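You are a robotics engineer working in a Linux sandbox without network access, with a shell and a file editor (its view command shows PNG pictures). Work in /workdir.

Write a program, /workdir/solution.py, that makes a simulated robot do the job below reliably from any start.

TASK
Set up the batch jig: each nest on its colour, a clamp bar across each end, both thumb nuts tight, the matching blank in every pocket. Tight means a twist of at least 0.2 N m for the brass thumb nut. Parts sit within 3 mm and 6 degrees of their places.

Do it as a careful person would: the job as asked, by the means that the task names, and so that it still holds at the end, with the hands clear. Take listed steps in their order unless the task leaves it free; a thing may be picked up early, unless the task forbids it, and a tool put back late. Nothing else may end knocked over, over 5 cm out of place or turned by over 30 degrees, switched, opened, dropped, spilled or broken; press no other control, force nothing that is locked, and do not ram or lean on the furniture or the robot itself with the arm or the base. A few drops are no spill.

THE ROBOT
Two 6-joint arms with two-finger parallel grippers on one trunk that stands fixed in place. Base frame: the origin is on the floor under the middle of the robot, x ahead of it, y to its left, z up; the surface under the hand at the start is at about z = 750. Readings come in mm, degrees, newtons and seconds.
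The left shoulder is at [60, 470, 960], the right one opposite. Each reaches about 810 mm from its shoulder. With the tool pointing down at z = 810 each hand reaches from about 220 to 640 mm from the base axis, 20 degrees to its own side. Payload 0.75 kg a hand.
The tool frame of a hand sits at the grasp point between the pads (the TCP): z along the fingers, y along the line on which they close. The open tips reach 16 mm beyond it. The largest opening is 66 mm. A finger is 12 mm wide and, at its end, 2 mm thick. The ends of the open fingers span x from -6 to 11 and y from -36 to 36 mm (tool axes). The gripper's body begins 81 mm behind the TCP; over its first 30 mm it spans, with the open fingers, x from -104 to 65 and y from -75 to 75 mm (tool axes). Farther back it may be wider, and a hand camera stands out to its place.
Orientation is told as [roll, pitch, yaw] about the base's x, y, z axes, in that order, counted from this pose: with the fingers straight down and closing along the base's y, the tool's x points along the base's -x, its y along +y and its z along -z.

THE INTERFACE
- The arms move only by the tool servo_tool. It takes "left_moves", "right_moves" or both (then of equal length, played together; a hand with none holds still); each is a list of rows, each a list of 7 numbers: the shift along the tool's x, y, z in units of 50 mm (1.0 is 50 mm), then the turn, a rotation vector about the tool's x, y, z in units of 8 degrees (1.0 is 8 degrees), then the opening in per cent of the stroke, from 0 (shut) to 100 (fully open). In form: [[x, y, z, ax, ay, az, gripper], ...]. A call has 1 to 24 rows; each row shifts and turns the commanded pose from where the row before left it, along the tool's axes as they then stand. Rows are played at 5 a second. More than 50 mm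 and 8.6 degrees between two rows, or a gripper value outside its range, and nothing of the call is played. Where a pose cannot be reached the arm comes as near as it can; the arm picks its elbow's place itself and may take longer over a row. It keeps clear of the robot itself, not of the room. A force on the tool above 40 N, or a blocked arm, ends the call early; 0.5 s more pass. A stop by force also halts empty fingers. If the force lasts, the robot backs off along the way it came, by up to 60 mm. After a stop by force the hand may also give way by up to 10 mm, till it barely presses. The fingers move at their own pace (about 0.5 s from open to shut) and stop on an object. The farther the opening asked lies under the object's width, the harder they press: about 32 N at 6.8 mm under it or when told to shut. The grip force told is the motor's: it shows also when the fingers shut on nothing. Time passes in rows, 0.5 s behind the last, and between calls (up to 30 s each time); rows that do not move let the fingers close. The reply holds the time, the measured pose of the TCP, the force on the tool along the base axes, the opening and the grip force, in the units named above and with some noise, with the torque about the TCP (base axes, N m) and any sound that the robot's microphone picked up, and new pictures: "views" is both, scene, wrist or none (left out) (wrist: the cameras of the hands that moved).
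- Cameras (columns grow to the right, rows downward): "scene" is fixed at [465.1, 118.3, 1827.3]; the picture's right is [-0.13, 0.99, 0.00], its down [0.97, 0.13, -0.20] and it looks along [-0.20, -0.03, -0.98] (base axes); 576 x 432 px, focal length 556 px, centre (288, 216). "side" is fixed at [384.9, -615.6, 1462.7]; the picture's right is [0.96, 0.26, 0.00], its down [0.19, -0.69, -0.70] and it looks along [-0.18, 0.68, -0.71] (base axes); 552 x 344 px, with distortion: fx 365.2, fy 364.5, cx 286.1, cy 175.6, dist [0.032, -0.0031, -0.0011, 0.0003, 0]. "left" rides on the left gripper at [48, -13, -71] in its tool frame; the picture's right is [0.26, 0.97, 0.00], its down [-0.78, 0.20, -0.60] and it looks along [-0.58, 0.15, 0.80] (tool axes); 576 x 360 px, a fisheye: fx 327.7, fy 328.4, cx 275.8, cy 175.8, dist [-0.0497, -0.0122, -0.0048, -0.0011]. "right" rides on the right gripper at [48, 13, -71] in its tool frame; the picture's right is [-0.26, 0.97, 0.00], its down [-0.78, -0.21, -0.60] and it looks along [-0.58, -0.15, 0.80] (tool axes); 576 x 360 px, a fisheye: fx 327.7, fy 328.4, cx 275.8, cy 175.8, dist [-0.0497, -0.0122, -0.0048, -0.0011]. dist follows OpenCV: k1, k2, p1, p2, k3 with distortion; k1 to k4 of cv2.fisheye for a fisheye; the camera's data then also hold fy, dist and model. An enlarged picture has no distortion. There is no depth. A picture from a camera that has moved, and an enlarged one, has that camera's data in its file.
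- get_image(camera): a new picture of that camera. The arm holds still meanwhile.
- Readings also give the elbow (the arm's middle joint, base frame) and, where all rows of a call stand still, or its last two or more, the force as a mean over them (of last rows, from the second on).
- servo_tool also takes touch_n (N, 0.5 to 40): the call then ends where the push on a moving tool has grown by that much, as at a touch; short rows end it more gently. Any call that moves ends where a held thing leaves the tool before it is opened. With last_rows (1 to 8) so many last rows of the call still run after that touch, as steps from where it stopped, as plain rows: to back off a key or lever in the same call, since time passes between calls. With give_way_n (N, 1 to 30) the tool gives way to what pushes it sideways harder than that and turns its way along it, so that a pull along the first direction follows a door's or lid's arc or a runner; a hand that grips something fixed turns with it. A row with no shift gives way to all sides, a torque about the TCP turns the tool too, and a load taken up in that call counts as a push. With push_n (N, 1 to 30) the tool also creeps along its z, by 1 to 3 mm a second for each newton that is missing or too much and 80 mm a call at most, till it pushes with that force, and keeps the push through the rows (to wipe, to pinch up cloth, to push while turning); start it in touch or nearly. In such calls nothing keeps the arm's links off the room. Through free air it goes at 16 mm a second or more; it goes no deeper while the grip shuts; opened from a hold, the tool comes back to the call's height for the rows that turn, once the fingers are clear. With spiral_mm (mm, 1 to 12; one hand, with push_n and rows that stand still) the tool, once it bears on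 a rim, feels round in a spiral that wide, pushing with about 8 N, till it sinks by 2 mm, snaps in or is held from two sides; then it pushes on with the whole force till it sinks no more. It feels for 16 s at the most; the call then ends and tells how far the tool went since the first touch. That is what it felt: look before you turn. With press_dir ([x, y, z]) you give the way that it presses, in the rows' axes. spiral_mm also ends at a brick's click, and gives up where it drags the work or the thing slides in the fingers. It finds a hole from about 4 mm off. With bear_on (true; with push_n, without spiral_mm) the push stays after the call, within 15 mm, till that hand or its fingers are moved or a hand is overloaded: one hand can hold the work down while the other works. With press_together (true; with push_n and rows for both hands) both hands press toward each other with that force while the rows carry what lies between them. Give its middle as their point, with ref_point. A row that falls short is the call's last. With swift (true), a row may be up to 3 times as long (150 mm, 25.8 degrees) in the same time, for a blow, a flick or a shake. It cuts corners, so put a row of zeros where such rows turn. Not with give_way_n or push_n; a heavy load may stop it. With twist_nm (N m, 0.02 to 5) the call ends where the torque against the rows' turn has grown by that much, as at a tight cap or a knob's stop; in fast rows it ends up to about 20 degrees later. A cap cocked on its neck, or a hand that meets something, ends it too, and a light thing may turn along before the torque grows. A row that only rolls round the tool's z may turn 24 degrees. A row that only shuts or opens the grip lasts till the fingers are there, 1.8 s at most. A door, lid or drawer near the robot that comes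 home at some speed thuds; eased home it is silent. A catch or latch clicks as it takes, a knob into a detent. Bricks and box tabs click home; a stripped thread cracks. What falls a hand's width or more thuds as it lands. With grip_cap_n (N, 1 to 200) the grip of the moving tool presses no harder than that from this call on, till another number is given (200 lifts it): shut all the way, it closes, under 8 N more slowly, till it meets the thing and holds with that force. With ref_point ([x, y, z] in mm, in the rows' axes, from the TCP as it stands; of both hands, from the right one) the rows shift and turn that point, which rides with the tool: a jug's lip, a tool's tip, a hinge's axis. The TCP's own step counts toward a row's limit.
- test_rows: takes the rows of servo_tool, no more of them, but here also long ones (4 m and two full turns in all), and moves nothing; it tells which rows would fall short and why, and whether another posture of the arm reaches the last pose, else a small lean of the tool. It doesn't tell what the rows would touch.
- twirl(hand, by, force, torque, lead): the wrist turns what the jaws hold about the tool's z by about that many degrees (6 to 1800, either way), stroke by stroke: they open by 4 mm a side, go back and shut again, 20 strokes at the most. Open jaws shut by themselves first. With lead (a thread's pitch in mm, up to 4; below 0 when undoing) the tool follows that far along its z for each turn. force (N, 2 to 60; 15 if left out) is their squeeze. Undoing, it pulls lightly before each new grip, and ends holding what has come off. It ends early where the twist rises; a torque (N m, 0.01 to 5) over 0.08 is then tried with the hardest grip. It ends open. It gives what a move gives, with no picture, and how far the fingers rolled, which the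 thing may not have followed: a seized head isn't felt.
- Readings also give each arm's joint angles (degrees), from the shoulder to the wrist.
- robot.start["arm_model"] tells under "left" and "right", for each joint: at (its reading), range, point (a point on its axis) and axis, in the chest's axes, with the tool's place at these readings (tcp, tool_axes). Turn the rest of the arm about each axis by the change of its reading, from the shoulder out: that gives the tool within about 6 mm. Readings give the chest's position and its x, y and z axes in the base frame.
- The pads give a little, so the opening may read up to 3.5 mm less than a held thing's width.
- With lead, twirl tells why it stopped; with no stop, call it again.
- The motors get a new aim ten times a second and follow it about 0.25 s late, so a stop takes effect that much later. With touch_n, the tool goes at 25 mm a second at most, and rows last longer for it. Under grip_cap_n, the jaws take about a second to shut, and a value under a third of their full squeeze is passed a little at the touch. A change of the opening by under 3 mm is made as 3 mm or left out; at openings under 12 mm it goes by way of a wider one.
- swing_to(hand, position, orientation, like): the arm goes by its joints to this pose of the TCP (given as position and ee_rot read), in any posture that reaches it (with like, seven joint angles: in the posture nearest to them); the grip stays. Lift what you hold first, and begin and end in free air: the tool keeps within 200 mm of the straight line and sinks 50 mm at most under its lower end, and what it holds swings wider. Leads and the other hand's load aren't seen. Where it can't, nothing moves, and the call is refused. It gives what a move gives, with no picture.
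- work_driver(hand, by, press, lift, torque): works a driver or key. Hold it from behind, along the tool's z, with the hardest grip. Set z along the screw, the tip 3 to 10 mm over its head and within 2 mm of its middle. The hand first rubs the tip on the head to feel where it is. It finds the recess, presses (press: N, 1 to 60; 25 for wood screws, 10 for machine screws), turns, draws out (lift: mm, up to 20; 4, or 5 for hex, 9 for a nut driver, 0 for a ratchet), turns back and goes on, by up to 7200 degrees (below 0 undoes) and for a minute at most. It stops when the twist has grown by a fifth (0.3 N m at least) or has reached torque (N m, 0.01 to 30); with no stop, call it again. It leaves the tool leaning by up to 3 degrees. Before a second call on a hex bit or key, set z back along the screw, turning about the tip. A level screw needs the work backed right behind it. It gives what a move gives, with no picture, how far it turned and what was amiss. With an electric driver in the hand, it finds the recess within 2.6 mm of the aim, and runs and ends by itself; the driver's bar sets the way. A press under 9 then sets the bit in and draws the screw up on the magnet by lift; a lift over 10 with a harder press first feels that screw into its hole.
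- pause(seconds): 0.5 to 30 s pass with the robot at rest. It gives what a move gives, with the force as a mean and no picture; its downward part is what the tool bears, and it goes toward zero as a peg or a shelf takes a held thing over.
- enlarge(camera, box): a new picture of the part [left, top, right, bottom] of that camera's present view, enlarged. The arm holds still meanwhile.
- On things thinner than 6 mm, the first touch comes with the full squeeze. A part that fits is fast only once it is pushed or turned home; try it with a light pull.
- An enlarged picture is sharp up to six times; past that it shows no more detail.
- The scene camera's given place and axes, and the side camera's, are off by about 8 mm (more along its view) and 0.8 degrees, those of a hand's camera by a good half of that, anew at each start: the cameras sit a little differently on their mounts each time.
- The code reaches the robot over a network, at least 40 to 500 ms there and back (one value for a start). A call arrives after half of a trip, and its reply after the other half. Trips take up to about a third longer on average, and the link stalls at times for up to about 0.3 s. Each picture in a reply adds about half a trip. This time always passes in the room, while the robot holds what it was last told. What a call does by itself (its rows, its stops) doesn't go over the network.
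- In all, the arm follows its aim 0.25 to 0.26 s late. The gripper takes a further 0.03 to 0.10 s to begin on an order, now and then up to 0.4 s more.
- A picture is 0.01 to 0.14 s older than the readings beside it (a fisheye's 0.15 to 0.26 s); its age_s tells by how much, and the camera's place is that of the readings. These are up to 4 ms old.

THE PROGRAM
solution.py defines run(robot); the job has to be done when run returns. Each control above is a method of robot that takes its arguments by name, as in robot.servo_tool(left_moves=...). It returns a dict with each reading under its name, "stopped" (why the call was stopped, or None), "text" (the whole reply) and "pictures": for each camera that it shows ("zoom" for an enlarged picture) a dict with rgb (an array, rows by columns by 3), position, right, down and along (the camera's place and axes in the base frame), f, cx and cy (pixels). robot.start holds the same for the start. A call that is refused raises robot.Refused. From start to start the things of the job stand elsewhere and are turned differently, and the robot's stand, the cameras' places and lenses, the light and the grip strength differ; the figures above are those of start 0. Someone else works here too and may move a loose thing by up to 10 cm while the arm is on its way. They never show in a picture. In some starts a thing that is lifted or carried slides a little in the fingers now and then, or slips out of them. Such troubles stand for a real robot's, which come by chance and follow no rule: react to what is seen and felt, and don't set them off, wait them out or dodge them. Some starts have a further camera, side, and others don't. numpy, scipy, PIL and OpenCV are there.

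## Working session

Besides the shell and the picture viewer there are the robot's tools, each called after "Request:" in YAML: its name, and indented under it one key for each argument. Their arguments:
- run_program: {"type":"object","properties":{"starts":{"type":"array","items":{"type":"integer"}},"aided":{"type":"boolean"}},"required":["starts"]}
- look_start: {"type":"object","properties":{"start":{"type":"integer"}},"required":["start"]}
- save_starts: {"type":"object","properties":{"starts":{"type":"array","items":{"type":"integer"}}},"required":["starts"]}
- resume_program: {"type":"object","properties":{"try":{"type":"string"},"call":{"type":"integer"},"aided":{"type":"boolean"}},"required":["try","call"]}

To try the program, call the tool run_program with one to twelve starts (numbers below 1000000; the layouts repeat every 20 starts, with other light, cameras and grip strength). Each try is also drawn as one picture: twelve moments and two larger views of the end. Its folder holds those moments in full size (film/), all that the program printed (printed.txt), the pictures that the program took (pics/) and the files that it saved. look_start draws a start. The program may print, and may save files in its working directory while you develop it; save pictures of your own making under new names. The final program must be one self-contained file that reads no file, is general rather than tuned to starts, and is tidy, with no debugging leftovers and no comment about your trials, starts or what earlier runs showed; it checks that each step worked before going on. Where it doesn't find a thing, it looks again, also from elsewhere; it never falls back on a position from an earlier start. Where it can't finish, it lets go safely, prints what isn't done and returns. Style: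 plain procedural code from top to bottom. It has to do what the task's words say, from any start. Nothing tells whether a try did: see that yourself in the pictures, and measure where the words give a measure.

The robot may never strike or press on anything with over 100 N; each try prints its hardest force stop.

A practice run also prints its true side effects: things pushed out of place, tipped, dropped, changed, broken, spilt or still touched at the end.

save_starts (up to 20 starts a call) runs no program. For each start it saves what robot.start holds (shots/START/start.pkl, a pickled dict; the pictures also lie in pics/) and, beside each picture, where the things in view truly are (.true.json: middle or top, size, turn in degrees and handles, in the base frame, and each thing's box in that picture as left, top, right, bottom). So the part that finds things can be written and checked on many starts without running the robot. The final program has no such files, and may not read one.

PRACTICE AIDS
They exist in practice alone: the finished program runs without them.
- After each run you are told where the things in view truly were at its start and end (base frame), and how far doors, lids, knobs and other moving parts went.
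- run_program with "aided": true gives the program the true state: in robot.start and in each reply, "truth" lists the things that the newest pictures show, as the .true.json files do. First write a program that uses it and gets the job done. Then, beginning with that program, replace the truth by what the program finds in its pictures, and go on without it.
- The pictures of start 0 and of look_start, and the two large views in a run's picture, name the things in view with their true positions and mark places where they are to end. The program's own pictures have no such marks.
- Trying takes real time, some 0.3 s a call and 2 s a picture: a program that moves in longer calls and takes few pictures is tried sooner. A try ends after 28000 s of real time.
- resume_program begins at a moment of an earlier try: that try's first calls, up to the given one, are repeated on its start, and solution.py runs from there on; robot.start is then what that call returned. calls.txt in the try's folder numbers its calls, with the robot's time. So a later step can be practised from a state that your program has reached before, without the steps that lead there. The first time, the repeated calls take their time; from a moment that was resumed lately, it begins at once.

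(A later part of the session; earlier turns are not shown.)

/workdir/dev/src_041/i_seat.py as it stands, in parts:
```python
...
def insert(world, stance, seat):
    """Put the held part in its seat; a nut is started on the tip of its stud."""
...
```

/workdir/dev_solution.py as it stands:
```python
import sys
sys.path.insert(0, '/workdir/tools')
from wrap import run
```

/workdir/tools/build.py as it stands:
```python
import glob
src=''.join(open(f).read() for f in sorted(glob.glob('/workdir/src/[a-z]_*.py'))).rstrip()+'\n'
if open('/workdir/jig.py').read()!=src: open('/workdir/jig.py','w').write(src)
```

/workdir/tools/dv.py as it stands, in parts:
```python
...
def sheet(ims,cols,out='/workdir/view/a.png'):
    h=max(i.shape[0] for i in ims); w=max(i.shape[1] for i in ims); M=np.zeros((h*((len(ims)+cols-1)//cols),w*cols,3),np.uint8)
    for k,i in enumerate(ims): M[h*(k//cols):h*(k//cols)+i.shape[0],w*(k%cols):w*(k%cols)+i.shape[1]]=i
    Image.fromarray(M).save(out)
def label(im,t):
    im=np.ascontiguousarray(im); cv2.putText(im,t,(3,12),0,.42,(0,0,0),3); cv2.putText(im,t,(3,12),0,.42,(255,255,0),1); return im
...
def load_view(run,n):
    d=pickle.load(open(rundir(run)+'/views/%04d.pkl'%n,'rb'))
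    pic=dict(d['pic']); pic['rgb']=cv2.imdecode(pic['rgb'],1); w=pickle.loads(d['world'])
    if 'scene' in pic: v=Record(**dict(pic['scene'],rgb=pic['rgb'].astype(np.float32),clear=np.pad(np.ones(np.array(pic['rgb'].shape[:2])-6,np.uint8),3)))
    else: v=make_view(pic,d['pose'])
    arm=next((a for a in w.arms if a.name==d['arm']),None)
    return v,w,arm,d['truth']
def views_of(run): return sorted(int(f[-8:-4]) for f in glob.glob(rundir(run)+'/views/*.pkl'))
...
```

View /workdir/view/ends.png

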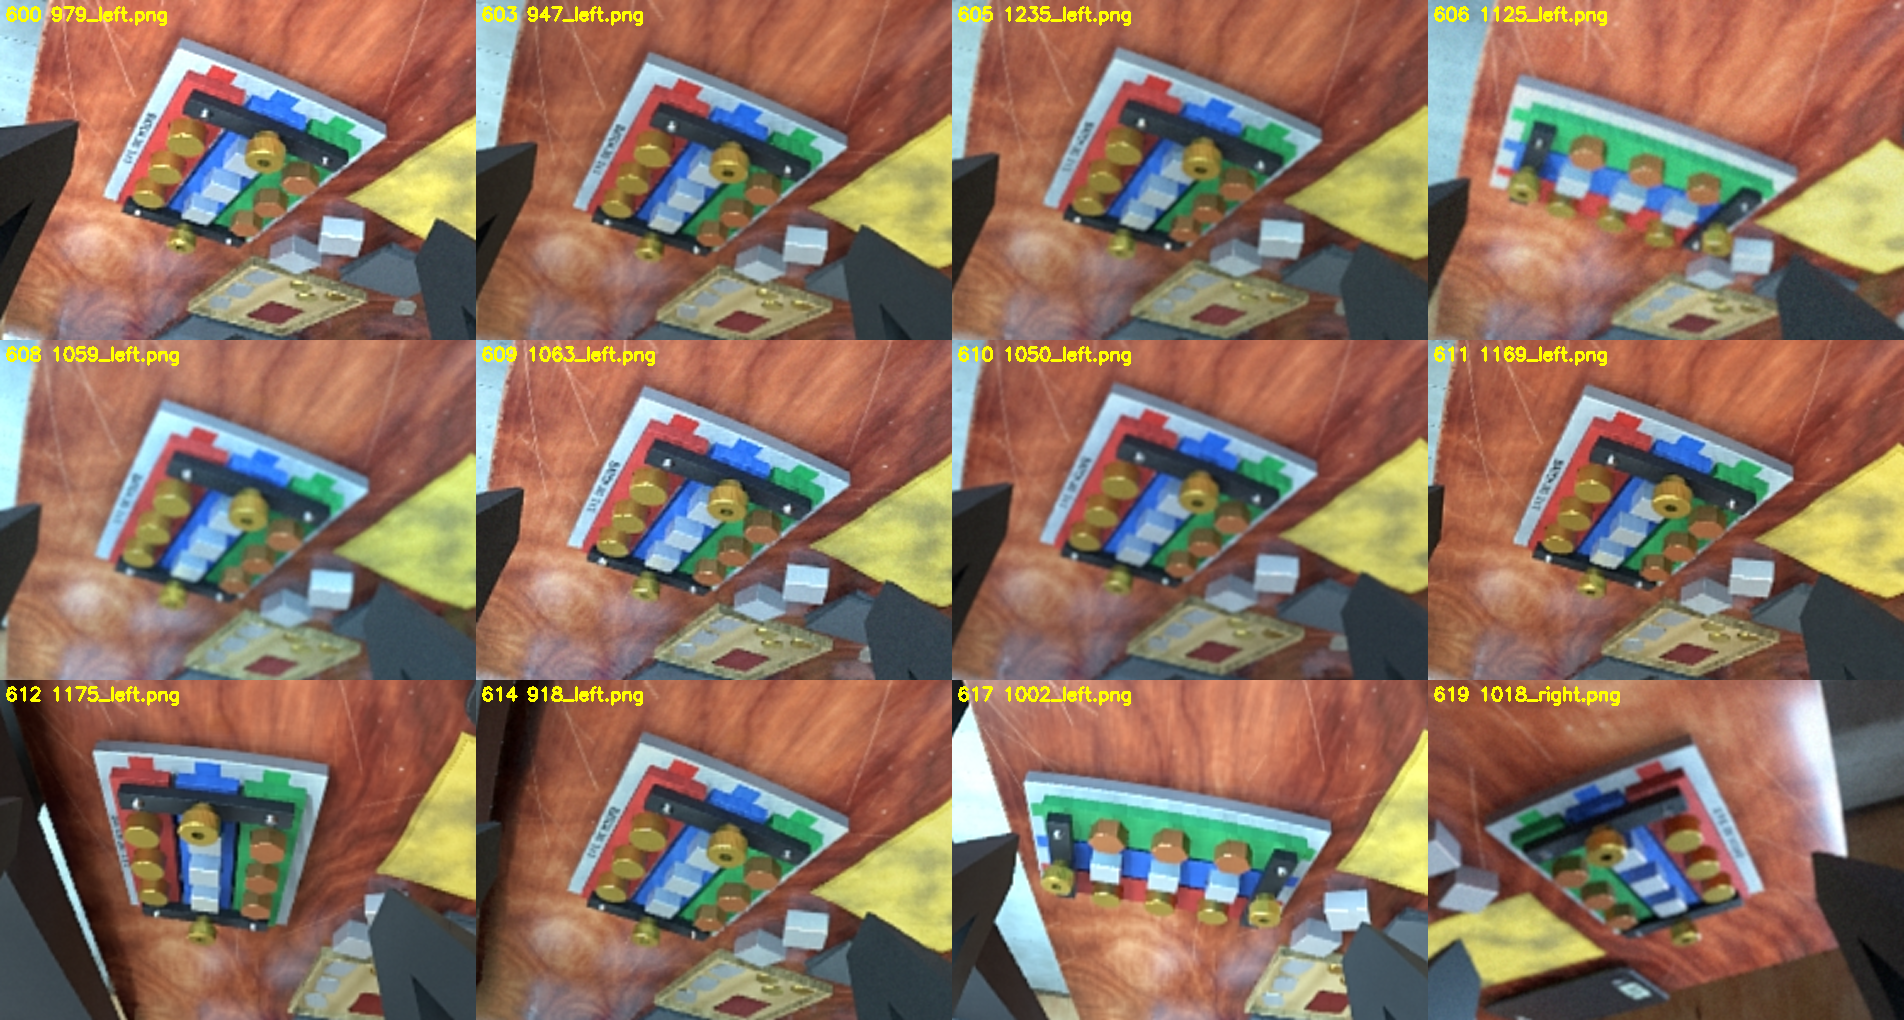

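```bash
cd /workdir && cp dev_solution.py solution.py
```

```text
(no output)
```

Request:
run_program:
  starts: [606,612,617,619,614,605]
  aided: true

```text
start 606: the program ran to its end; ended at 1343 s after 1120 calls; force stops 0; side effects: none; picture: runs/043_start606/film.png
truly, at the start (base frame, mm): jig plate middle [469.0, 116.0, 771.0], turned 2.0 degrees; red nest middle [455.0, 335.0, 755.0], turned -7.0 degrees; brass seal middle [418.0, -68.0, 762.0], turned -79.0 degrees; brass seal middle [385.0, -340.0, 762.0], turned 84.0 degrees; brass seal middle [561.0, -76.0, 762.0], turned -124.0 degrees; blue nest middle [444.0, 431.0, 755.0], turned 2.0 degrees; aluminium cube middle [410.0, -113.0, 762.0], turned -178.0 degrees; aluminium cube middle [361.0, -89.0, 762.0], turned 17.0 degrees; aluminium cube middle [556.0, -12.0, 762.0], turned -40.0 degrees; green nest middle [457.0, 237.0, 755.0], turned 1.0 degrees; copper hexagon middle [443.0, -178.0, 762.0], turned -109.0 degrees; copper hexagon middle [492.0, -118.0, 762.0], turned 67.0 degrees; copper hexagon middle [523.0, -183.0, 762.0], turned -118.0 degrees; clamp bar middle [418.0, -255.0, 755.0], turned -10.0 degrees; clamp bar middle [550.0, -397.0, 755.0], turned -122.0 degrees; brass thumb nut middle [356.0, -192.0, 760.0], turned -21.0 degrees
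truly, at the end (base frame, mm): jig plate middle [469.0, 116.0, 771.0], turned 2.0 degrees; red nest middle [470.0, 71.0, 769.0], turned 2.0 degrees; brass seal middle [517.0, 72.0, 776.0], turned -36.0 degrees; brass seal middle [470.0, 71.0, 776.0], turned -20.0 degrees; brass seal middle [423.0, 70.0, 776.0], turned -134.0 degrees; blue nest middle [468.0, 116.0, 769.0], turned 2.0 degrees; aluminium cube middle [468.0, 115.0, 776.0], turned -178.0 degrees; aluminium cube middle [515.0, 117.0, 776.0], turned 91.0 degrees; aluminium cube middle [421.0, 115.0, 776.0], turned 92.0 degrees; green nest middle [467.0, 161.0, 769.0], turned -178.0 degrees; copper hexagon middle [467.0, 161.0, 776.0], turned 2.0 degrees; copper hexagon middle [420.0, 160.0, 776.0], turned 120.0 degrees; copper hexagon middle [514.0, 162.0, 776.0], turned 2.0 degrees; clamp bar middle [552.0, 118.0, 779.0], turned 92.0 degrees; clamp bar middle [385.0, 113.0, 779.0], turned -89.0 degrees; brass thumb nut middle [553.0, 118.0, 794.0], turned -29.0 degrees
1117 1342.8 END done 16/16 real 2317s cpu 76s

start 612: the program ran to its end; ended at 1671 s after 1105 calls; force stops 0; side effects: none; picture: runs/043_start612/film.png
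truly, at the start (base frame, mm): jig plate middle [313.0, 148.0, 771.0], turned -88.0 degrees; red nest middle [320.0, 375.0, 755.0], turned -2.0 degrees; brass seal middle [206.0, -155.0, 762.0], turned -154.0 degrees; brass seal middle [392.0, -138.0, 762.0], turned -176.0 degrees; brass seal middle [227.0, -257.0, 762.0], turned 129.0 degrees; blue nest middle [320.0, 447.0, 755.0], turned 4.0 degrees; aluminium cube middle [391.0, -22.0, 762.0], turned -9.0 degrees; aluminium cube middle [345.0, -36.0, 762.0], turned 109.0 degrees; aluminium cube middle [224.0, -50.0, 762.0], turned -29.0 degrees; green nest middle [320.0, 312.0, 755.0], turned 0.0 degrees; copper hexagon middle [299.0, -76.0, 762.0], turned -84.0 degrees; copper hexagon middle [292.0, -7.0, 762.0], turned -66.0 degrees; copper hexagon middle [378.0, -87.0, 762.0], turned 149.0 degrees; clamp bar middle [358.0, -184.0, 755.0], turned 3.0 degrees; clamp bar middle [355.0, -249.0, 755.0], turned 150.0 degrees; brass thumb nut middle [293.0, -127.0, 760.0], turned 175.0 degrees
truly, at the end (base frame, mm): jig plate middle [313.0, 148.0, 771.0], turned -88.0 degrees; red nest middle [268.0, 146.0, 769.0], turned -88.0 degrees; brass seal middle [268.0, 147.0, 777.0], turned 66.0 degrees; brass seal middle [266.0, 193.0, 776.0], turned 139.0 degrees; brass seal middle [270.0, 100.0, 777.0], turned 32.0 degrees; blue nest middle [313.0, 147.0, 769.0], turned -88.0 degrees; aluminium cube middle [314.0, 100.0, 776.0], turned -88.0 degrees; aluminium cube middle [312.0, 195.0, 776.0], turned 2.0 degrees; aluminium cube middle [312.0, 147.0, 776.0], turned 2.0 degrees; green nest middle [358.0, 150.0, 769.0], turned -88.0 degrees; copper hexagon middle [358.0, 150.0, 776.0], turned -89.0 degrees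; copper hexagon middle [356.0, 197.0, 776.0], turned -88.0 degrees; copper hexagon middle [359.0, 103.0, 776.0], turned 92.0 degrees; clamp bar middle [316.0, 64.0, 779.0], turned 2.0 degrees; clamp bar middle [310.0, 232.0, 779.0], turned 2.0 degrees; brass thumb nut middle [315.0, 64.0, 794.0], turned 39.0 degrees
1104 1670.8 END done 16/16 real 2559s cpu 75s

start 617: the program ran to its end; ended at 1819 s after 1322 calls; force stops 0; side effects: jig nut1 on the floor; picture: runs/043_start617/film.png
truly, at the start (base frame, mm): jig plate middle [363.0, 38.0, 771.0], turned -3.0 degrees; red nest middle [354.0, 273.0, 755.0], turned 0.0 degrees; brass seal middle [361.0, -95.0, 762.0], turned 108.0 degrees; brass seal middle [419.0, -183.0, 762.0], turned 104.0 degrees; brass seal middle [352.0, -219.0, 762.0], turned 81.0 degrees; blue nest middle [380.0, 366.0, 755.0], turned 1.0 degrees; aluminium cube middle [291.0, -78.0, 762.0], turned -28.0 degrees; aluminium cube middle [300.0, -359.0, 762.0], turned -4.0 degrees; aluminium cube middle [452.0, -124.0, 762.0], turned -35.0 degrees; green nest middle [365.0, 167.0, 755.0], turned -2.0 degrees; copper hexagon middle [281.0, -216.0, 762.0], turned 117.0 degrees; copper hexagon middle [291.0, -152.0, 762.0], turned 96.0 degrees; copper hexagon middle [312.0, -298.0, 762.0], turned 104.0 degrees; clamp bar middle [414.0, -270.0, 755.0], turned 8.0 degrees; clamp bar middle [310.0, -419.0, 755.0], turned -14.0 degrees; brass thumb nut middle [260.0, -274.0, 760.0], turned -144.0 degrees
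truly, at the end (base frame, mm): jig plate middle [363.0, 38.0, 771.0], turned -3.0 degrees; red nest middle [360.0, -8.0, 769.0], turned -3.0 degrees; brass seal middle [361.0, -95.0, 762.0], turned 108.0 degrees; brass seal middle [419.0, -183.0, 762.0], turned 104.0 degrees; brass seal middle [352.0, -219.0, 762.0], turned 81.0 degrees; blue nest middle [363.0, 38.0, 769.0], turned -4.0 degrees; aluminium cube middle [291.0, -78.0, 762.0], turned -28.0 degrees; aluminium cube middle [300.0, -359.0, 762.0], turned -4.0 degrees; aluminium cube middle [452.0, -124.0, 762.0], turned -35.0 degrees; green nest middle [365.0, 83.0, 769.0], turned -3.0 degrees; copper hexagon middle [281.0, -216.0, 762.0], turned 117.0 degrees; copper hexagon middle [291.0, -152.0, 762.0], turned 96.0 degrees; copper hexagon middle [312.0, -298.0, 762.0], turned 104.0 degrees; clamp bar middle [447.0, 33.0, 779.0], turned -94.0 degrees; clamp bar middle [279.0, 42.0, 779.0], turned 87.0 degrees; brass thumb nut middle [279.0, 43.0, 794.0], turned 164.0 degrees
1322 1818.9 END done 6/16 real 2491s cpu 483s

start 619: the program ran to its end; ended at 1241 s after 929 calls; force stops 0; side effects: none; picture: runs/043_start619/film.png
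truly, at the start (base frame, mm): jig plate middle [490.0, -10.0, 771.0], turned -90.0 degrees; red nest middle [442.0, 235.0, 755.0], turned 4.0 degrees; brass seal middle [362.0, -44.0, 762.0], turned -93.0 degrees; brass seal middle [403.0, -365.0, 762.0], turned -108.0 degrees; brass seal middle [499.0, -528.0, 762.0], turned 42.0 degrees; blue nest middle [458.0, 321.0, 755.0], turned 6.0 degrees; aluminium cube middle [347.0, 72.0, 762.0], turned 130.0 degrees; aluminium cube middle [427.0, -199.0, 762.0], turned -32.0 degrees; aluminium cube middle [364.0, -218.0, 762.0], turned 3.0 degrees; green nest middle [462.0, 163.0, 755.0], turned -1.0 degrees; copper hexagon middle [367.0, -438.0, 762.0], turned 172.0 degrees; copper hexagon middle [449.0, -272.0, 762.0], turned -14.0 degrees; copper hexagon middle [541.0, -195.0, 762.0], turned 100.0 degrees; clamp bar middle [510.0, -347.0, 755.0], turned -5.0 degrees; clamp bar middle [512.0, -389.0, 755.0], turned -4.0 degrees; brass thumb nut middle [375.0, -148.0, 760.0], turned -62.0 degrees
truly, at the end (base frame, mm): jig plate middle [490.0, -10.0, 771.0], turned -90.0 degrees; red nest middle [445.0, -10.0, 769.0], turned 90.0 degrees; brass seal middle [446.0, -57.0, 776.0], turned -113.0 degrees; brass seal middle [446.0, -10.0, 776.0], turned 0.0 degrees; brass seal middle [445.0, 37.0, 776.0], turned -141.0 degrees; blue nest middle [490.0, -10.0, 769.0], turned 90.0 degrees; aluminium cube middle [490.0, 37.0, 776.0], turned -90.0 degrees; aluminium cube middle [490.0, -10.0, 776.0], turned -179.0 degrees; aluminium cube middle [490.0, -58.0, 776.0], turned 0.0 degrees; green nest middle [535.0, -10.0, 769.0], turned -90.0 degrees; copper hexagon middle [534.0, -10.0, 776.0], turned 89.0 degrees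; copper hexagon middle [535.0, 38.0, 776.0], turned 90.0 degrees; copper hexagon middle [534.0, -57.0, 776.0], turned -150.0 degrees; clamp bar middle [490.0, 74.0, 779.0], turned -180.0 degrees; clamp bar middle [490.0, -94.0, 779.0], turned 0.0 degrees; brass thumb nut middle [490.0, -94.0, 794.0], turned -73.0 degrees
 928 1241.0 END done 16/16 real 2137s cpu 59s

start 614: the program ran to its end; ended at 1116 s after 949 calls; force stops 0; side effects: none; picture: runs/043_start614/film.png
truly, at the start (base frame, mm): jig plate middle [340.0, 190.0, 771.0], turned -90.0 degrees; red nest middle [311.0, 439.0, 755.0], turned -2.0 degrees; brass seal middle [228.0, 231.0, 762.0], turned -12.0 degrees; brass seal middle [254.0, -27.0, 762.0], turned 107.0 degrees; brass seal middle [306.0, 40.0, 762.0], turned 171.0 degrees; blue nest middle [322.0, 523.0, 755.0], turned -2.0 degrees; aluminium cube middle [387.0, -262.0, 762.0], turned -56.0 degrees; aluminium cube middle [213.0, 104.0, 762.0], turned -40.0 degrees; aluminium cube middle [235.0, 34.0, 762.0], turned -155.0 degrees; green nest middle [301.0, 363.0, 755.0], turned 0.0 degrees; copper hexagon middle [382.0, -160.0, 762.0], turned -1.0 degrees; copper hexagon middle [225.0, -83.0, 762.0], turned 17.0 degrees; copper hexagon middle [391.0, -10.0, 762.0], turned 33.0 degrees; clamp bar middle [327.0, -91.0, 755.0], turned 106.0 degrees; clamp bar middle [222.0, -247.0, 755.0], turned -76.0 degrees; brass thumb nut middle [332.0, -229.0, 760.0], turned 87.0 degrees
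truly, at the end (base frame, mm): jig plate middle [340.0, 191.0, 771.0], turned -90.0 degrees; red nest middle [294.0, 191.0, 769.0], turned -90.0 degrees; brass seal middle [294.0, 191.0, 776.0], turned -45.0 degrees; brass seal middle [294.0, 238.0, 776.0], turned 135.0 degrees; brass seal middle [295.0, 143.0, 776.0], turned 168.0 degrees; blue nest middle [339.0, 191.0, 769.0], turned -90.0 degrees; aluminium cube middle [340.0, 192.0, 776.0], turned 0.0 degrees; aluminium cube middle [339.0, 144.0, 776.0], turned -180.0 degrees; aluminium cube middle [340.0, 239.0, 776.0], turned 90.0 degrees; green nest middle [385.0, 191.0, 769.0], turned -90.0 degrees; copper hexagon middle [385.0, 144.0, 776.0], turned -150.0 degrees; copper hexagon middle [385.0, 191.0, 776.0], turned -90.0 degrees; copper hexagon middle [386.0, 238.0, 776.0], turned -150.0 degrees; clamp bar middle [340.0, 275.0, 779.0], turned 0.0 degrees; clamp bar middle [340.0, 107.0, 779.0], turned 0.0 degrees; brass thumb nut middle [340.0, 107.0, 794.0], turned 155.0 degrees
 947 1116.0 END done 16/16 real 1929s cpu 70s

start 605: the program ran to its end; ended at 2000 s after 1321 calls; force stops 0; side effects: none; picture: runs/043_start605/film.png
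truly, at the start (base frame, mm): jig plate middle [540.0, 40.0, 771.0], turned -90.0 degrees; red nest middle [528.0, 290.0, 755.0], turned 1.0 degrees; brass seal middle [546.0, -190.0, 762.0], turned 145.0 degrees; brass seal middle [415.0, 142.0, 762.0], turned -108.0 degrees; brass seal middle [467.0, -175.0, 762.0], turned 37.0 degrees; blue nest middle [502.0, 377.0, 755.0], turned 176.0 degrees; aluminium cube middle [415.0, -17.0, 762.0], turned -13.0 degrees; aluminium cube middle [439.0, -274.0, 762.0], turned -36.0 degrees; aluminium cube middle [413.0, 57.0, 762.0], turned -11.0 degrees; green nest middle [511.0, 209.0, 755.0], turned -1.0 degrees; copper hexagon middle [583.0, -486.0, 762.0], turned 24.0 degrees; copper hexagon middle [399.0, -95.0, 762.0], turned 166.0 degrees; copper hexagon middle [494.0, -246.0, 762.0], turned -3.0 degrees; clamp bar middle [526.0, -332.0, 755.0], turned -5.0 degrees; clamp bar middle [465.0, -388.0, 755.0], turned -179.0 degrees; brass thumb nut middle [414.0, -174.0, 760.0], turned -156.0 degrees
truly, at the end (base frame, mm): jig plate middle [540.0, 40.0, 771.0], turned -90.0 degrees; red nest middle [495.0, 40.0, 769.0], turned -90.0 degrees; brass seal middle [495.0, 41.0, 777.0], turned 105.0 degrees; brass seal middle [495.0, -7.0, 776.0], turned -19.0 degrees; brass seal middle [495.0, 87.0, 776.0], turned 158.0 degrees; blue nest middle [539.0, 40.0, 769.0], turned -90.0 degrees; aluminium cube middle [540.0, 88.0, 776.0], turned -179.0 degrees; aluminium cube middle [539.0, 41.0, 776.0], turned 90.0 degrees; aluminium cube middle [540.0, -7.0, 776.0], turned 0.0 degrees; green nest middle [585.0, 40.0, 769.0], turned -90.0 degrees; copper hexagon middle [585.0, -7.0, 776.0], turned -31.0 degrees; copper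 hexagon middle [585.0, 87.0, 776.0], turned -150.0 degrees; copper hexagon middle [585.0, 40.0, 776.0], turned 30.0 degrees; clamp bar middle [540.0, -44.0, 779.0], turned 180.0 degrees; clamp bar middle [541.0, 124.0, 779.0], turned 0.0 degrees; brass thumb nut middle [539.0, -44.0, 794.0], turned -104.0 degrees
1316 1999.8 END done 16/16 real 3121s cpu 115s
```

```bash
cd /workdir && cp dev/jig_041.py solution.py && for d in runs/043_*; do echo == $d; grep -n "TROUBLE\|STOPPED\|REFUSED\|END" $d/log.txt | cut -c1-220; done
```

```text
== runs/043_start605
35:  78  137.4         STOPPED servo_tool stopped in row 12 (left hand): the held thing left the tool; the commanded pose is now the measured one
36:  78  137.4       TROUBLE in glide : the left arm was stopped in row 12 (left hand): the held thing left the tool; the commanded pose is now the measured one
65: 107  196.0       REFUSED swing_to {'hand': 'left', 'position': [491.1, 195.3, 914.5], 'orientation': [2.6, 25.1, -164.0], 'like': [39.8, 23.7, 0.0, 88.9, -24.0, 52.9, -112.6]} it found no way there; nothing moved
66: 107  196.0         REFUSED swing_to {'hand': 'left', 'position': [539.5, 143.8, 899.4], 'orientation': [1.4, -13.2, -20.8], 'like': [35.9, 41.0, 0.0, 59.2, -5.2, 67.5, 16.7]} it found no way there; nothing moved
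79: 129  231.0       REFUSED swing_to {'hand': 'left', 'position': [574.3, 124.3, 994.8], 'orientation': [-2.4, 29.3, 90.2], 'like': [26.1, 50.9, 0.0, 26.5, 24.9, 86.6, 119.0]} it found no way there; nothing moved
80: 130  234.3         REFUSED swing_to {'hand': 'left', 'position': [574.3, 124.3, 994.8], 'orientation': [-2.4, 29.3, 90.2], 'like': [26.1, 50.9, 0.0, 26.5, 24.9, 86.6, 119.0]} it found no way there; nothing moved
102: 163  277.2     TROUBLE in locate : the red nest is not where it was
176: 266  421.1         STOPPED servo_tool stopped in row 5 (right hand): the held thing left the tool; the commanded pose is now the measured one
177: 266  421.1       TROUBLE in glide : the right arm was stopped in row 5 (right hand): the held thing left the tool; the commanded pose is now the measured one
273: 398  610.3       REFUSED swing_to {'hand': 'left', 'position': [179.1, 540.2, 1066.3], 'orientation': [0.1, -1.9, 30.2], 'like': [-30.4, -43.8, 0.0, 124.6, -0.1, 97.3, -0.2]} it found no way there; nothing moved
359: 576  905.0     STOPPED servo_tool stopped in row 6 (right hand): the torque grew by the amount asked; the commanded pose is now the measured one
436: 705 1135.5     STOPPED servo_tool stopped in row 18 (left hand): the torque grew by the amount asked; the commanded pose is now the measured one
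480: 772 1224.8         STOPPED servo_tool stopped in row 3 (left hand): it sank and bears again, or is held from two sides; the commanded pose is now the measured one
533: 853 1345.2         STOPPED servo_tool stopped in row 3 (right hand): it sank and bears again, or is held from two sides; the commanded pose is now the measured one
612: 984 1524.0         STOPPED servo_tool stopped in row 7 (left hand): the held thing left the tool; the commanded pose is now the measured one
613: 984 1524.0       TROUBLE in glide : the left arm was stopped in row 7 (left hand): the held thing left the tool; the commanded pose is now the measured one
695:1116 1704.4         STOPPED servo_tool stopped in row 1 (left hand): the held thing left the tool; the commanded pose is now the measured one
696:1116 1704.4       TROUBLE in glide : the left arm was stopped in row 1 (left hand): the held thing left the tool; the commanded pose is now the measured one
749:1195 1812.2         STOPPED servo_tool stopped in row 3 (left hand): it sank and bears again, or is held from two sides; the commanded pose is now the measured one
820:1298 1969.9         STOPPED servo_tool stopped in row 3 (right hand): it sank and bears again, or is held from two sides; the commanded pose is now the measured one
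843:1316 1999.8 END done 16/16 real 3121s cpu 115s
== runs/043_start606
118: 198  243.9       REFUSED swing_to {'hand': 'left', 'position': [552.0, 149.7, 1006.4], 'orientation': [1.9, 32.5, 95.9], 'like': [23.6, 38.2, 0.0, 48.8, 29.5, 78.9, 116.9]} it found no way there; nothing moved
119: 199  246.6         REFUSED swing_to {'hand': 'left', 'position': [552.0, 149.7, 1006.4], 'orientation': [1.9, 32.5, 95.9], 'like': [23.6, 38.2, 0.0, 48.8, 29.5, 78.9, 116.9]} it found no way there; nothing moved
218: 341  392.2     TROUBLE in approach : the left arm cannot get there
287: 460  572.7     STOPPED servo_tool stopped in row 16 (left hand): the torque grew by the amount asked; the commanded pose is now the measured one
304: 485  599.4     TROUBLE in locate : the nut is not where it was
374: 594  775.1     STOPPED servo_tool stopped in row 18 (left hand): the torque grew by the amount asked; the commanded pose is now the measured one
514: 801  990.9       REFUSED swing_to {'hand': 'left', 'position': [406.0, -3.9, 837.8], 'orientation': [-1.0, -3.3, -86.6], 'like': [53.0, 55.9, 0.0, 42.1, 2.7, 79.7, -34.1]} it found no way there; nothing moved
573: 882 1079.3         STOPPED servo_tool stopped in row 3 (left hand): it sank and bears again, or is held from two sides; the commanded pose is now the measured one
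721:1099 1318.4         STOPPED servo_tool stopped in row 3 (right hand): it sank and bears again, or is held from two sides; the commanded pose is now the measured one
744:1117 1342.8 END done 16/16 real 2317s cpu 76s
== runs/043_start612
154: 259  380.6       REFUSED swing_to {'hand': 'right', 'position': [202.6, -152.8, 778.1], 'orientation': [0.6, -6.8, -174.7], 'like': [62.7, 23.6, 0.0, 117.8, 8.0, 43.0, -128.8]} it found no way there; nothing moved
155: 259  380.6       TROUBLE in swing : a move was refused: it found no way there; nothing moved
339: 531  817.4     STOPPED servo_tool stopped in row 17 (left hand): the torque grew by the amount asked; the commanded pose is now the measured one
401: 627 1010.3     STOPPED servo_tool stopped in row 16 (left hand): the torque grew by the amount asked; the commanded pose is now the measured one
723:1104 1670.8 END done 16/16 real 2559s cpu 75s
== runs/043_start614
182: 296  325.6     STOPPED swing_to stopped (right hand): the held thing left the tool; the commanded pose is now the measured one
183: 296  325.6     TROUBLE in swing : the right arm was stopped (right hand): the held thing left the tool; the commanded pose is now the measured one
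221: 364  459.7     STOPPED servo_tool stopped in row 22 (left hand): the torque grew by the amount asked; the commanded pose is now the measured one
254: 417  515.1       REFUSED swing_to {'hand': 'left', 'position': [320.9, -17.6, 830.3], 'orientation': [2.4, -2.4, -59.1], 'like': [62.8, 46.9, 0.0, 61.0, -2.7, 70.0, 4.6]} it found no way there; nothing moved
304: 503  659.0     STOPPED servo_tool stopped in row 18 (left hand): the torque grew by the amount asked; the commanded pose is now the measured one
426: 676  827.2       REFUSED swing_to {'hand': 'left', 'position': [213.7, 98.4, 780.4], 'orientation': [-9.0, -13.7, -128.4], 'like': [59.7, 30.4, 0.0, 105.9, 21.2, 49.3, -84.5]} it found no way there; nothing moved
427: 676  827.2       TROUBLE in swing : a move was refused: it found no way there; nothing moved
609: 947 1116.0 END done 16/16 real 1929s cpu 70s
== runs/043_start617
35:  82  101.5         STOPPED servo_tool stopped in row 6 (left hand): the held thing left the tool; the commanded pose is now the measured one
36:  82  101.5       TROUBLE in glide : the left arm was stopped in row 6 (left hand): the held thing left the tool; the commanded pose is now the measured one
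88: 143  159.2     STOPPED swing_to stopped (left hand): the held thing left the tool; the commanded pose is now the measured one
89: 143  159.2     TROUBLE in swing : the left arm was stopped (left hand): the held thing left the tool; the commanded pose is now the measured one
248: 370  457.6     STOPPED servo_tool stopped in row 17 (left hand): the torque grew by the amount asked; the commanded pose is now the measured one
291: 431  514.2     TROUBLE in measure_hold : the nut has slipped
331: 545  687.3   TROUBLE in plan : no nut can be found and brought to its place
365: 641  829.2   TROUBLE in plan : no nut can be found and brought to its place
399: 730  963.9     TROUBLE in locate : the nut is not where it was
434: 829 1117.4     TROUBLE in locate : the nut is not where it was
470: 927 1260.1     TROUBLE in locate : the nut is not where it was
505:1020 1393.9     TROUBLE in locate : the nut is not where it was
541:1117 1530.9     TROUBLE in locate : the nut is not where it was
577:1215 1674.1     TROUBLE in locate : the nut is not where it was
616:1315 1811.1   TROUBLE in pick : something is in the way of the fingers at the nut
619:1322 1818.9 END done 6/16 real 2491s cpu 483s
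== runs/043_start619
103: 179  234.7       REFUSED swing_to {'hand': 'left', 'position': [179.8, 539.4, 1066.3], 'orientation': [-0.2, -2.1, 29.9], 'like': [-30.3, -43.8, 0.0, 124.6, 0.2, 97.2, -0.4]} it found no way there; nothing moved
235: 385  537.7     STOPPED servo_tool stopped in row 18 (right hand): the torque grew by the amount asked; the commanded pose is now the measured one
300: 490  718.1     STOPPED servo_tool stopped in row 18 (left hand): the torque grew by the amount asked; the commanded pose is now the measured one
597: 928 1241.0 END done 16/16 real 2137s cpu 59s
```

```bash
cd /workdir && sed -n 250,335p runs/043_start617/log.txt | cut -c1-260; sed -n 395,400p runs/043_start617/log.txt | cut -c1-260;  sed -n 600,620p runs/043_start617/log.txt | cut -c1-260
```

```text
 374  461.8     approach -> miss [-0.01  0.46  0.2   0.04 -0.24  0.05] 
 376  463.5   take_nut -> q5 15 M -0.01 at [276.4  41.5 811.8] gap 24.3 F [0.1, 1.2, -0.5] off [-0.64  1.35 -0.87] 
 377  464.3     swing -> q5 12 M 0.24 at [276.7  41.3 811.8] gap 24.3 F [-0.2, -0.4, 0.0] 
 378  465.1     swing -> q5 9 M 0.28 at [276.6  41.5 811.8] gap 24.3 F [-0.2, 0.8, -0.3] 
 379  465.9     swing -> q5 5 M 0.34 at [276.8  41.3 811.8] gap 24.3 F [-0.9, 0.5, -0.5] 
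 380  466.7     swing -> q5 2 M 0.33 at [276.7  41.4 811.8] gap 24.3 F [-0.3, 0.5, 0.1] 
 381  467.5     swing -> q5 -1 M 0.38 at [276.6  41.8 811.8] gap 24.5 F [-1.0, 2.1, 0.9] 
 382  468.3     swing -> q5 -5 M 0.41 at [276.8  41.7 811.8] gap 24.5 F [0.1, -0.1, 2.3] 
 382  468.3   wrench -> 0.41 
 388  472.8   find_jig -> reach 0 share 0.75 n 1337 moved [ 0.35 -0.01 -0.15 -0.01 -0.26 -0.08] 
 388  472.8   seat_sighting -> nut score 0.85 share 0.87 lie [-0.62  0.54  3.02  0.3   0.84 -0.13] IN true [279.0, 43.0] z784.0 yaw 164.0 tilt 0 
 388  472.8 tighten -> done (62 calls 1.0s)
 388  472.8 plan  
 388  472.8 plan -> nut SEAT [84.  0.] cost 0.65 | ('right', 'sides', 16, 0) q [54. 60. 40. -4. 66. -3.] 
 388  472.8 pick nut [ 256.1 -328.   750. ] h150.8 t0.0 ('right', 'sides', 16, 0) q [  28.   16.  137.   17.   40. -140.]
 395  481.7   locate -> True [ 257.7 -327.5  751.4] h150.8 t0.3 true [279.0, 43.0] z784.0 yaw 164.0 tilt 0 
 398  484.5   approach -> miss [ 0.13 -0.67 -0.27  0.01  0.14 -0.27] 
 399  485.3   lower -> short 0.74 drift [-0.3   0.01] F [0.7, 1.1, 0.5] 
 402  488.0 pick -> True gap 25.0 (14 calls 0.2s)
 402  488.0 insert  
 403  492.0     glide -> 17 rows, off [-0.3 -0.4  1.2  0.4 -0.4 -0.6] gap 25.0 
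 406  493.8   measure_hold -> change [-0.45  0.06  0.1   0.6   0.52  0.  ] share 0.80 gap 25.0 true [279.0, 43.0] z784.0 yaw 164.0 tilt 0 
 406  493.8   find_jig -> reach 0 share 0.86 n 543 moved [ 0.03 -1.33  0.92  0.33  0.67  0.17] 
 409  496.6   approach -> miss [0.88 0.26 1.05 0.34 0.22 0.06] 
 411  497.6   measure_hold -> change [ 0.08 -0.07  0.   -0.15 -0.21  0.02] share 0.79 gap 25.0 true [279.0, 43.0] z784.0 yaw 164.0 tilt 0 
 411  497.6   find_jig -> reach 0 share 0.80 n 569 moved [ 0.27 -0.06 -0.48  0.1  -0.26 -0.11] 
 411  497.6   sideways -> 1.09 [-1.1   0.45 12.43  0.09  0.31 -0.16] 
 413  499.7   approach -> miss [-0.13 -0.86 -0.17 -0.3  -0.21  0.3 ] 
 415  500.8   measure_hold -> change [-0.04 -0.02  0.01 -0.03  0.07  0.02] share 0.80 gap 25.0 true [279.0, 43.0] z784.0 yaw 164.0 tilt 0 
 415  500.8   find_jig -> reach 0 share 0.82 n 581 moved [-0.16 -0.22 -0.01  0.06  0.03  0.09] 
 415  500.8   sideways -> 2.97 [-2.59 -1.5  10.88  0.28  0.68 -0.08] 
 419  504.2   approach -> miss [-0.34 -0.73 -0.33 -0.2  -0.33 -0.09] 
 421  505.3   measure_hold -> change [-0.08  0.01  0.05 -0.01  0.06 -0.01] share 0.80 gap 25.0 true [279.0, 43.0] z784.0 yaw 164.0 tilt 0 
 421  505.3   find_jig -> reach 0 share 0.82 n 572 moved [ 0.21 -0.13 -0.04 -0.1  -0.11 -0.12] 
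 421  505.3   sideways -> 0.98 [-1.01 -0.12 12.75  0.21  0.11  0.01] 
 422  506.6     lower -> short -1.46 drift [0.01 0.37] F [-2.1, -3.4, 2.1] 
 423  507.3     lower -> short 4.09 drift [0.57 0.74] F [-1.7, -2.9, 7.0] 
 424  508.7     swing -> q5 41 M 0.06 at [449.4  25.  818.2] gap 25.0 F [3.5, -0.5, 8.0] 
 426  509.7     find_jig -> reach 0 share 0.80 n 523 moved [ 0.04  0.04 -0.12  0.27  0.05  0.13] 
 427  511.5     swing -> q5 -22 M -0.31 at [443.3  23.7 814.7] gap 24.5 F [-3.0, -5.1, 9.8] 
 427  511.5   start_nut -> False 0.25 [-1.45 -0.72  8.38] t2.6 | 0.76 [6.02 1.12 8.37] t10.9 true [279.0, 43.0] z784.0 yaw 164.0 tilt 0 
 431  514.2     TROUBLE in measure_hold : the nut has slipped
 431  514.2 PRINT Looking again: the nut has slipped
 437  520.1 survey  
 454  534.4     seat_sighting -> nut score 0.12 share 0.29 lie [-0.32  1.97 -1.9  -1.16 -2.34 -0.04] IN true [279.0, 43.0] z784.0 yaw 164.0 tilt 0 
 454  534.4   look_closer -> [446.22  24.92 750.  ] [] (4 calls 4.0s)
 456  542.1       SOUND heard: thud, thud
 459  545.9     seat_sighting -> nut score 0.13 share 0.31 lie [-1.12  0.79  2.05  0.35  1.26  0.05] IN true [279.0, 43.0] z784.0 yaw 164.0 tilt 0 
 459  545.9   look_closer -> [404.4  -14.34 777.68] ['nut 0.56 [ 363. -102.]'] (5 calls 3.1s)
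 463  552.0     seat_sighting -> nut score 0.14 share 0.27 lie [ 0.31  0.99  4.39  0.06 -1.94  0.13] IN true [279.0, 43.0] z784.0 yaw 164.0 tilt 0 
 463  552.0   look_closer -> [358.7  -10.11 780.46] [] (4 calls 1.6s)
 467  556.5   look_closer -> [309.94  -7.41 780.66] [] (4 calls 3.2s)
 472  566.5   look_closer -> [427.15 126.5  750.  ] [] (5 calls 3.9s)
 476  573.5     seat_sighting -> nut score 0.11 share 0.25 lie [ 2.89  0.14  5.09  2.26 -0.47  0.33] OUT true [279.0, 43.0] z784.0 yaw 164.0 tilt 0 
 476  573.5   look_closer -> [500.98 119.54 749.94] [] (4 calls 4.8s)
 481  584.8   look_closer -> [ 427.15 -113.5   750.  ] ['nut 0.52 [ 421. -187.]'] (5 calls 4.7s)
 485  592.4   look_closer -> [ 494.4  -139.04  750.09] [] (4 calls 4.8s)
 490  604.1   look_closer -> [302.15 126.5  750.  ] [] 
 495  612.2   look_closer -> [ 302.15 -113.5   750.  ] ['nut 0.51 [363. -98.]'] (5 calls 1.5s)
 500  620.2   look_closer -> [427.15 246.5  750.  ] [] (5 calls 2.1s)
 505  628.3   look_closer -> [ 427.15 -233.5   750.  ] ['nut 0.52 [ 422. -183.]'] (5 calls 6.0s)
 510  640.4   look_closer -> [302.15 246.5  750.  ] [] 
 515  647.4   look_closer -> [ 302.15 -233.5   750.  ] [] (5 calls 1.8s)
 520  655.4   look_closer -> [427.15 366.5  750.  ] [] 
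 524  660.0   look_closer -> [302.15 366.5  750.  ] [] 
 529  666.3   look_closer -> [ 427.15 -353.5   750.  ] [] (5 calls 2.7s)
 533  672.0   look_closer -> [ 504.18 -335.46  750.32] [] (4 calls 2.5s)
 537  678.1   look_closer -> [ 302.15 -353.5   750.  ] [] 
 541  681.9   look_closer -> [ 427.15 -473.5   750.  ] [] 
 545  687.3   look_closer -> [ 302.15 -473.5   750.  ] [] (4 calls 1.8s)
 545  687.3 survey -> jig [360.4  34.6 750. ] h-2.9 t0.0 true [363.0, 38.0] z750.0 yaw -3.0 tilt 0
      cube [ 301.5 -363.1  750. ] h-3.4 t0.0
      cube [ 451.1 -126.3  750. ] h56.1 t0.0
      cube [289.4 -81.6 750. ] h62.2 t0.0
      seal [ 418.4 -185.3  750. ] h0.1 t0.0
      seal [359.5 -98.1 750. ] h1.9 t0.0
      seal [ 351.7 -222.1  750. ] h2.0 t0.0
      hexagon [ 290.1 -155.5  750. ] h38.4 t0.0
      hexagon [ 281.3 -219.4  750. ] h-1.6 t0.0
      hexagon [ 313.2 -301.7  750. ] h45.1 t0.0 (108 calls 58.5s)
 545  687.3 plan  
 545  687.3   TROUBLE in plan : no nut can be found and brought to its place
 545  687.3 PRINT Looking again: no nut can be found and brought to its place
 549  693.3 survey  
 564  705.9   look_closer -> [302.15   6.5  750.  ] [] (4 calls 3.2s)
 568  712.6     seat_sighting -> nut score 0.13 share 0.32 lie [-1.57  0.96  7.61  0.11 -1.43  0.38] IN true [279.0, 43.0] z784.0 yaw 164.0 tilt 0 
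      nut [218.1  46.5 762.7] h74.5 t90.0 (80 calls 43.3s)
 725  954.4 plan  
 725  954.4 plan -> nut STAGE [396.1 -86.5 763. ] h0.0 t90.0 cost 8.45 | ('right', 'sides', -270, 0) q [ 56.  43.  81. -21.  49.  67.] (0 calls 3.9s)
 725  954.4 pick nut [218.1  46.5 762.7] h166.6 t90.0 ('right', 'sides', -270, 0) q [  69.   53.   62.   11.   69. -104.]
 730  963.9     TROUBLE in locate : the nut is not where it was
 730  963.9 PRINT Looking again: the nut is not where it was
      cube [ 301.5 -363.1  750. ] h-3.4 t0.0
      cube [ 451.1 -126.3  750. ] h56.1 t0.0
      cube [289.4 -81.5 750. ] h62.2 t0.0
      seal [ 418.4 -185.3  750. ] h-0.2 t0.0
      seal [359.6 -98.2 750. ] h1.0 t0.0
      seal [ 351.7 -222.1  750. ] h2.1 t0.0
      hexagon [ 290.1 -155.6  750. ] h38.5 t0.0
      hexagon [ 281.3 -219.4  750. ] h-1.6 t0.0
      hexagon [ 313.2 -301.7  750. ] h45.2 t0.0
      nut [ 515.6 -141.1  762.9] h178.4 t89.9 (84 calls 45.1s)
1305 1798.7 plan  
1305 1798.7 plan -> nut STAGE [426.1 -83.5 750. ] h135.0 t0.0 cost 5.79 | ('right', 'sides', 45, 0) q [  33.   61.   58.   40.   80. -117.] 
1305 1798.7 pick nut [ 515.6 -141.1  762.9] h178.4 t89.9 ('right', 'sides', 45, 0) cant q [ 48.  43.  90. -56.  35. -89.]
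1311 1807.3   locate -> True [ 516.9 -140.2  762.9] h-1.1 t90.2 true [279.0, 43.0] z784.0 yaw 164.0 tilt 0 
1314 1810.2   approach -> miss [ 0.81 -0.73 -0.28  0.11 -0.08 -0.17] 
1315 1811.1   lower -> short 4.55 drift [ 0.29 -2.04] F [-1.4, -1.5, 8.2] 
1315 1811.1   TROUBLE in pick : something is in the way of the fingers at the nut
1315 1811.1 PRINT Looking again: something is in the way of the fingers at the nut
1322 1818.9 PRINT Not done: nut, seal, seal, seal, hexagon, hexagon, hexagon, cube, cube, cube
1322 1818.9 END done 6/16 real 2491s cpu 483s
```

View /workdir/runs/043_start617/film.png

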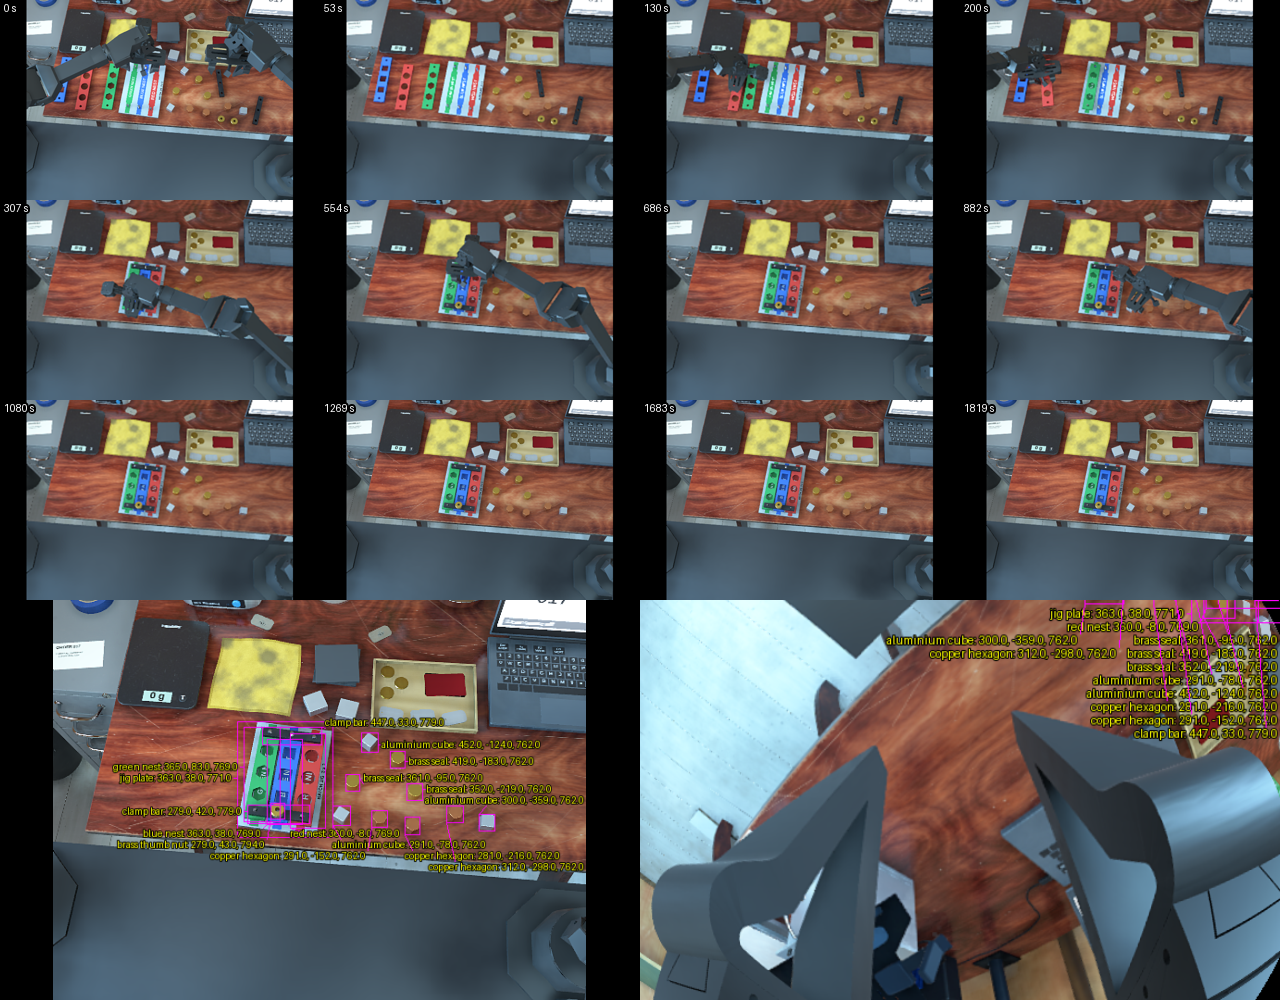

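```bash
cd /workdir && python - <<'E'
import sys; sys.path.insert(0,'tools')
from dv import *
C=pickle.load(open('runs/043_start617/calls.pkl','rb'))
for n,name,k,r in C:
    if 420<=n<=458 and name not in('enlarge',):
        print(n,name,k.get('hand',''),[x for x in k if 'moves' in x],r.get('clock'),r.get('right_position'),'gap',r.get('right_finger_gap'),r.get('right_grip_force'),r.get('right_wrist_force'),r.get('stopped'))
V=[n for n in views_of('043_start617') if 405<n<456]
print(V)
ims=[]
for n in V:
    v,w,arm,t=load_view('043_start617',n)
    if arm: ims.append(label(np.clip(v.rgb,0,255).astype(np.uint8),str(n)))
sheet(ims,3)
E
```

```text
420 pause  [] 505.3 [446.1, 30.0, 822.2] gap 25.0 32.8 [-1.8, -2.3, 0.5] None
421 get_image  [] None None gap None None None None
422 swing_to right [] 506.6 [446.1, 30.4, 818.0] gap 25.0 33.0 [-2.1, -3.4, 2.1] None
423 swing_to right [] 507.3 [446.6, 31.2, 818.0] gap 25.0 33.3 [-1.7, -2.9, 7.0] None
424 swing_to right [] 508.7 [452.1, 29.0, 816.7] gap 25.0 32.9 [3.5, -0.5, 8.0] None
425 pause  [] 509.7 [452.1, 29.1, 816.8] gap 25.0 33.6 [0.8, -1.6, 6.5] None
426 get_image  [] None None gap None None None None
427 swing_to right [] 511.5 [446.2, 27.5, 813.2] gap 24.5 33.4 [-3.0, -5.1, 9.8] None
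428 swing_to right [] 512.3 [446.2, 27.4, 813.0] gap 24.5 33.1 [0.7, 0.8, -2.6] None
429 swing_to right [] 513.1 [445.3, 24.7, 815.1] gap 22.8 32.4 [0.4, -0.7, -3.6] None
430 pause  [] 514.2 [446.2, 26.1, 821.9] gap 22.4 33.0 [0.3, 0.3, -2.4] None
431 get_image  [] None None gap None None None None
432 pause  [] 515.4 [446.5, 26.4, 822.5] gap 22.4 32.9 [0.1, 0.1, -3.5] None
433 pause  [] 516.4 [446.5, 26.6, 823.3] gap 22.4 32.7 [0.1, 1.0, -2.3] None
434 swing_to right [] 517.2 [446.3, 26.4, 825.8] gap 22.4 33.4 [0.0, -0.6, -2.7] None
435 swing_to right [] 518.0 [446.2, 25.9, 859.7] gap 22.4 33.5 [-0.4, -1.0, -2.0] None
436 pause  [] 519.1 [446.5, 25.7, 861.1] gap 22.4 32.7 [0.3, -0.3, -2.6] None
437 pause  [] 520.1 [446.6, 25.9, 861.6] gap 22.4 33.0 [-0.3, 0.2, -2.1] None
438 swing_to right [] 521.0 [446.4, 26.3, 864.5] gap 22.4 33.5 [-3.2, -4.2, -1.6] None
439 swing_to right [] 521.8 [445.8, 24.1, 877.7] gap 22.4 33.4 [0.0, -0.5, -2.0] None
440 swing_to right [] 524.5 [180.9, -540.0, 1065.4] gap 22.4 32.7 [1.2, -0.3, 0.3] None
441 get_image  [] None None gap None None None None
451 servo_tool  ['left_moves'] 530.7 [179.9, -539.5, 1064.4] gap 22.4 32.5 [1.9, -0.4, 0.3] None
452 swing_to left [] 533.4 [179.7, -539.5, 1064.2] gap 22.4 32.9 [1.6, -0.1, 0.9] None
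453 pause  [] 534.4 [179.7, -539.4, 1064.1] gap 22.4 33.5 [1.7, -0.6, 0.5] None
454 get_image  [] None None gap None None None None
455 swing_to left [] 541.1 [179.4, -539.4, 1063.7] gap 22.4 33.4 [0.9, -0.1, -0.4] None
456 servo_tool  ['right_moves'] 542.1 [179.3, -539.5, 1063.7] gap 66.0 0.2 [0.3, -1.5, 0.8] None
457 swing_to right [] 544.8 [390.4, -4.2, 898.8] gap 66.0 0.1 [-5.1, -4.8, -0.4] None
458 pause  [] 545.9 [390.4, -4.4, 898.2] gap 66.0 0.1 [-3.7, -5.9, -1.4] None
[406, 411, 415, 421, 426, 431, 450, 454]
```

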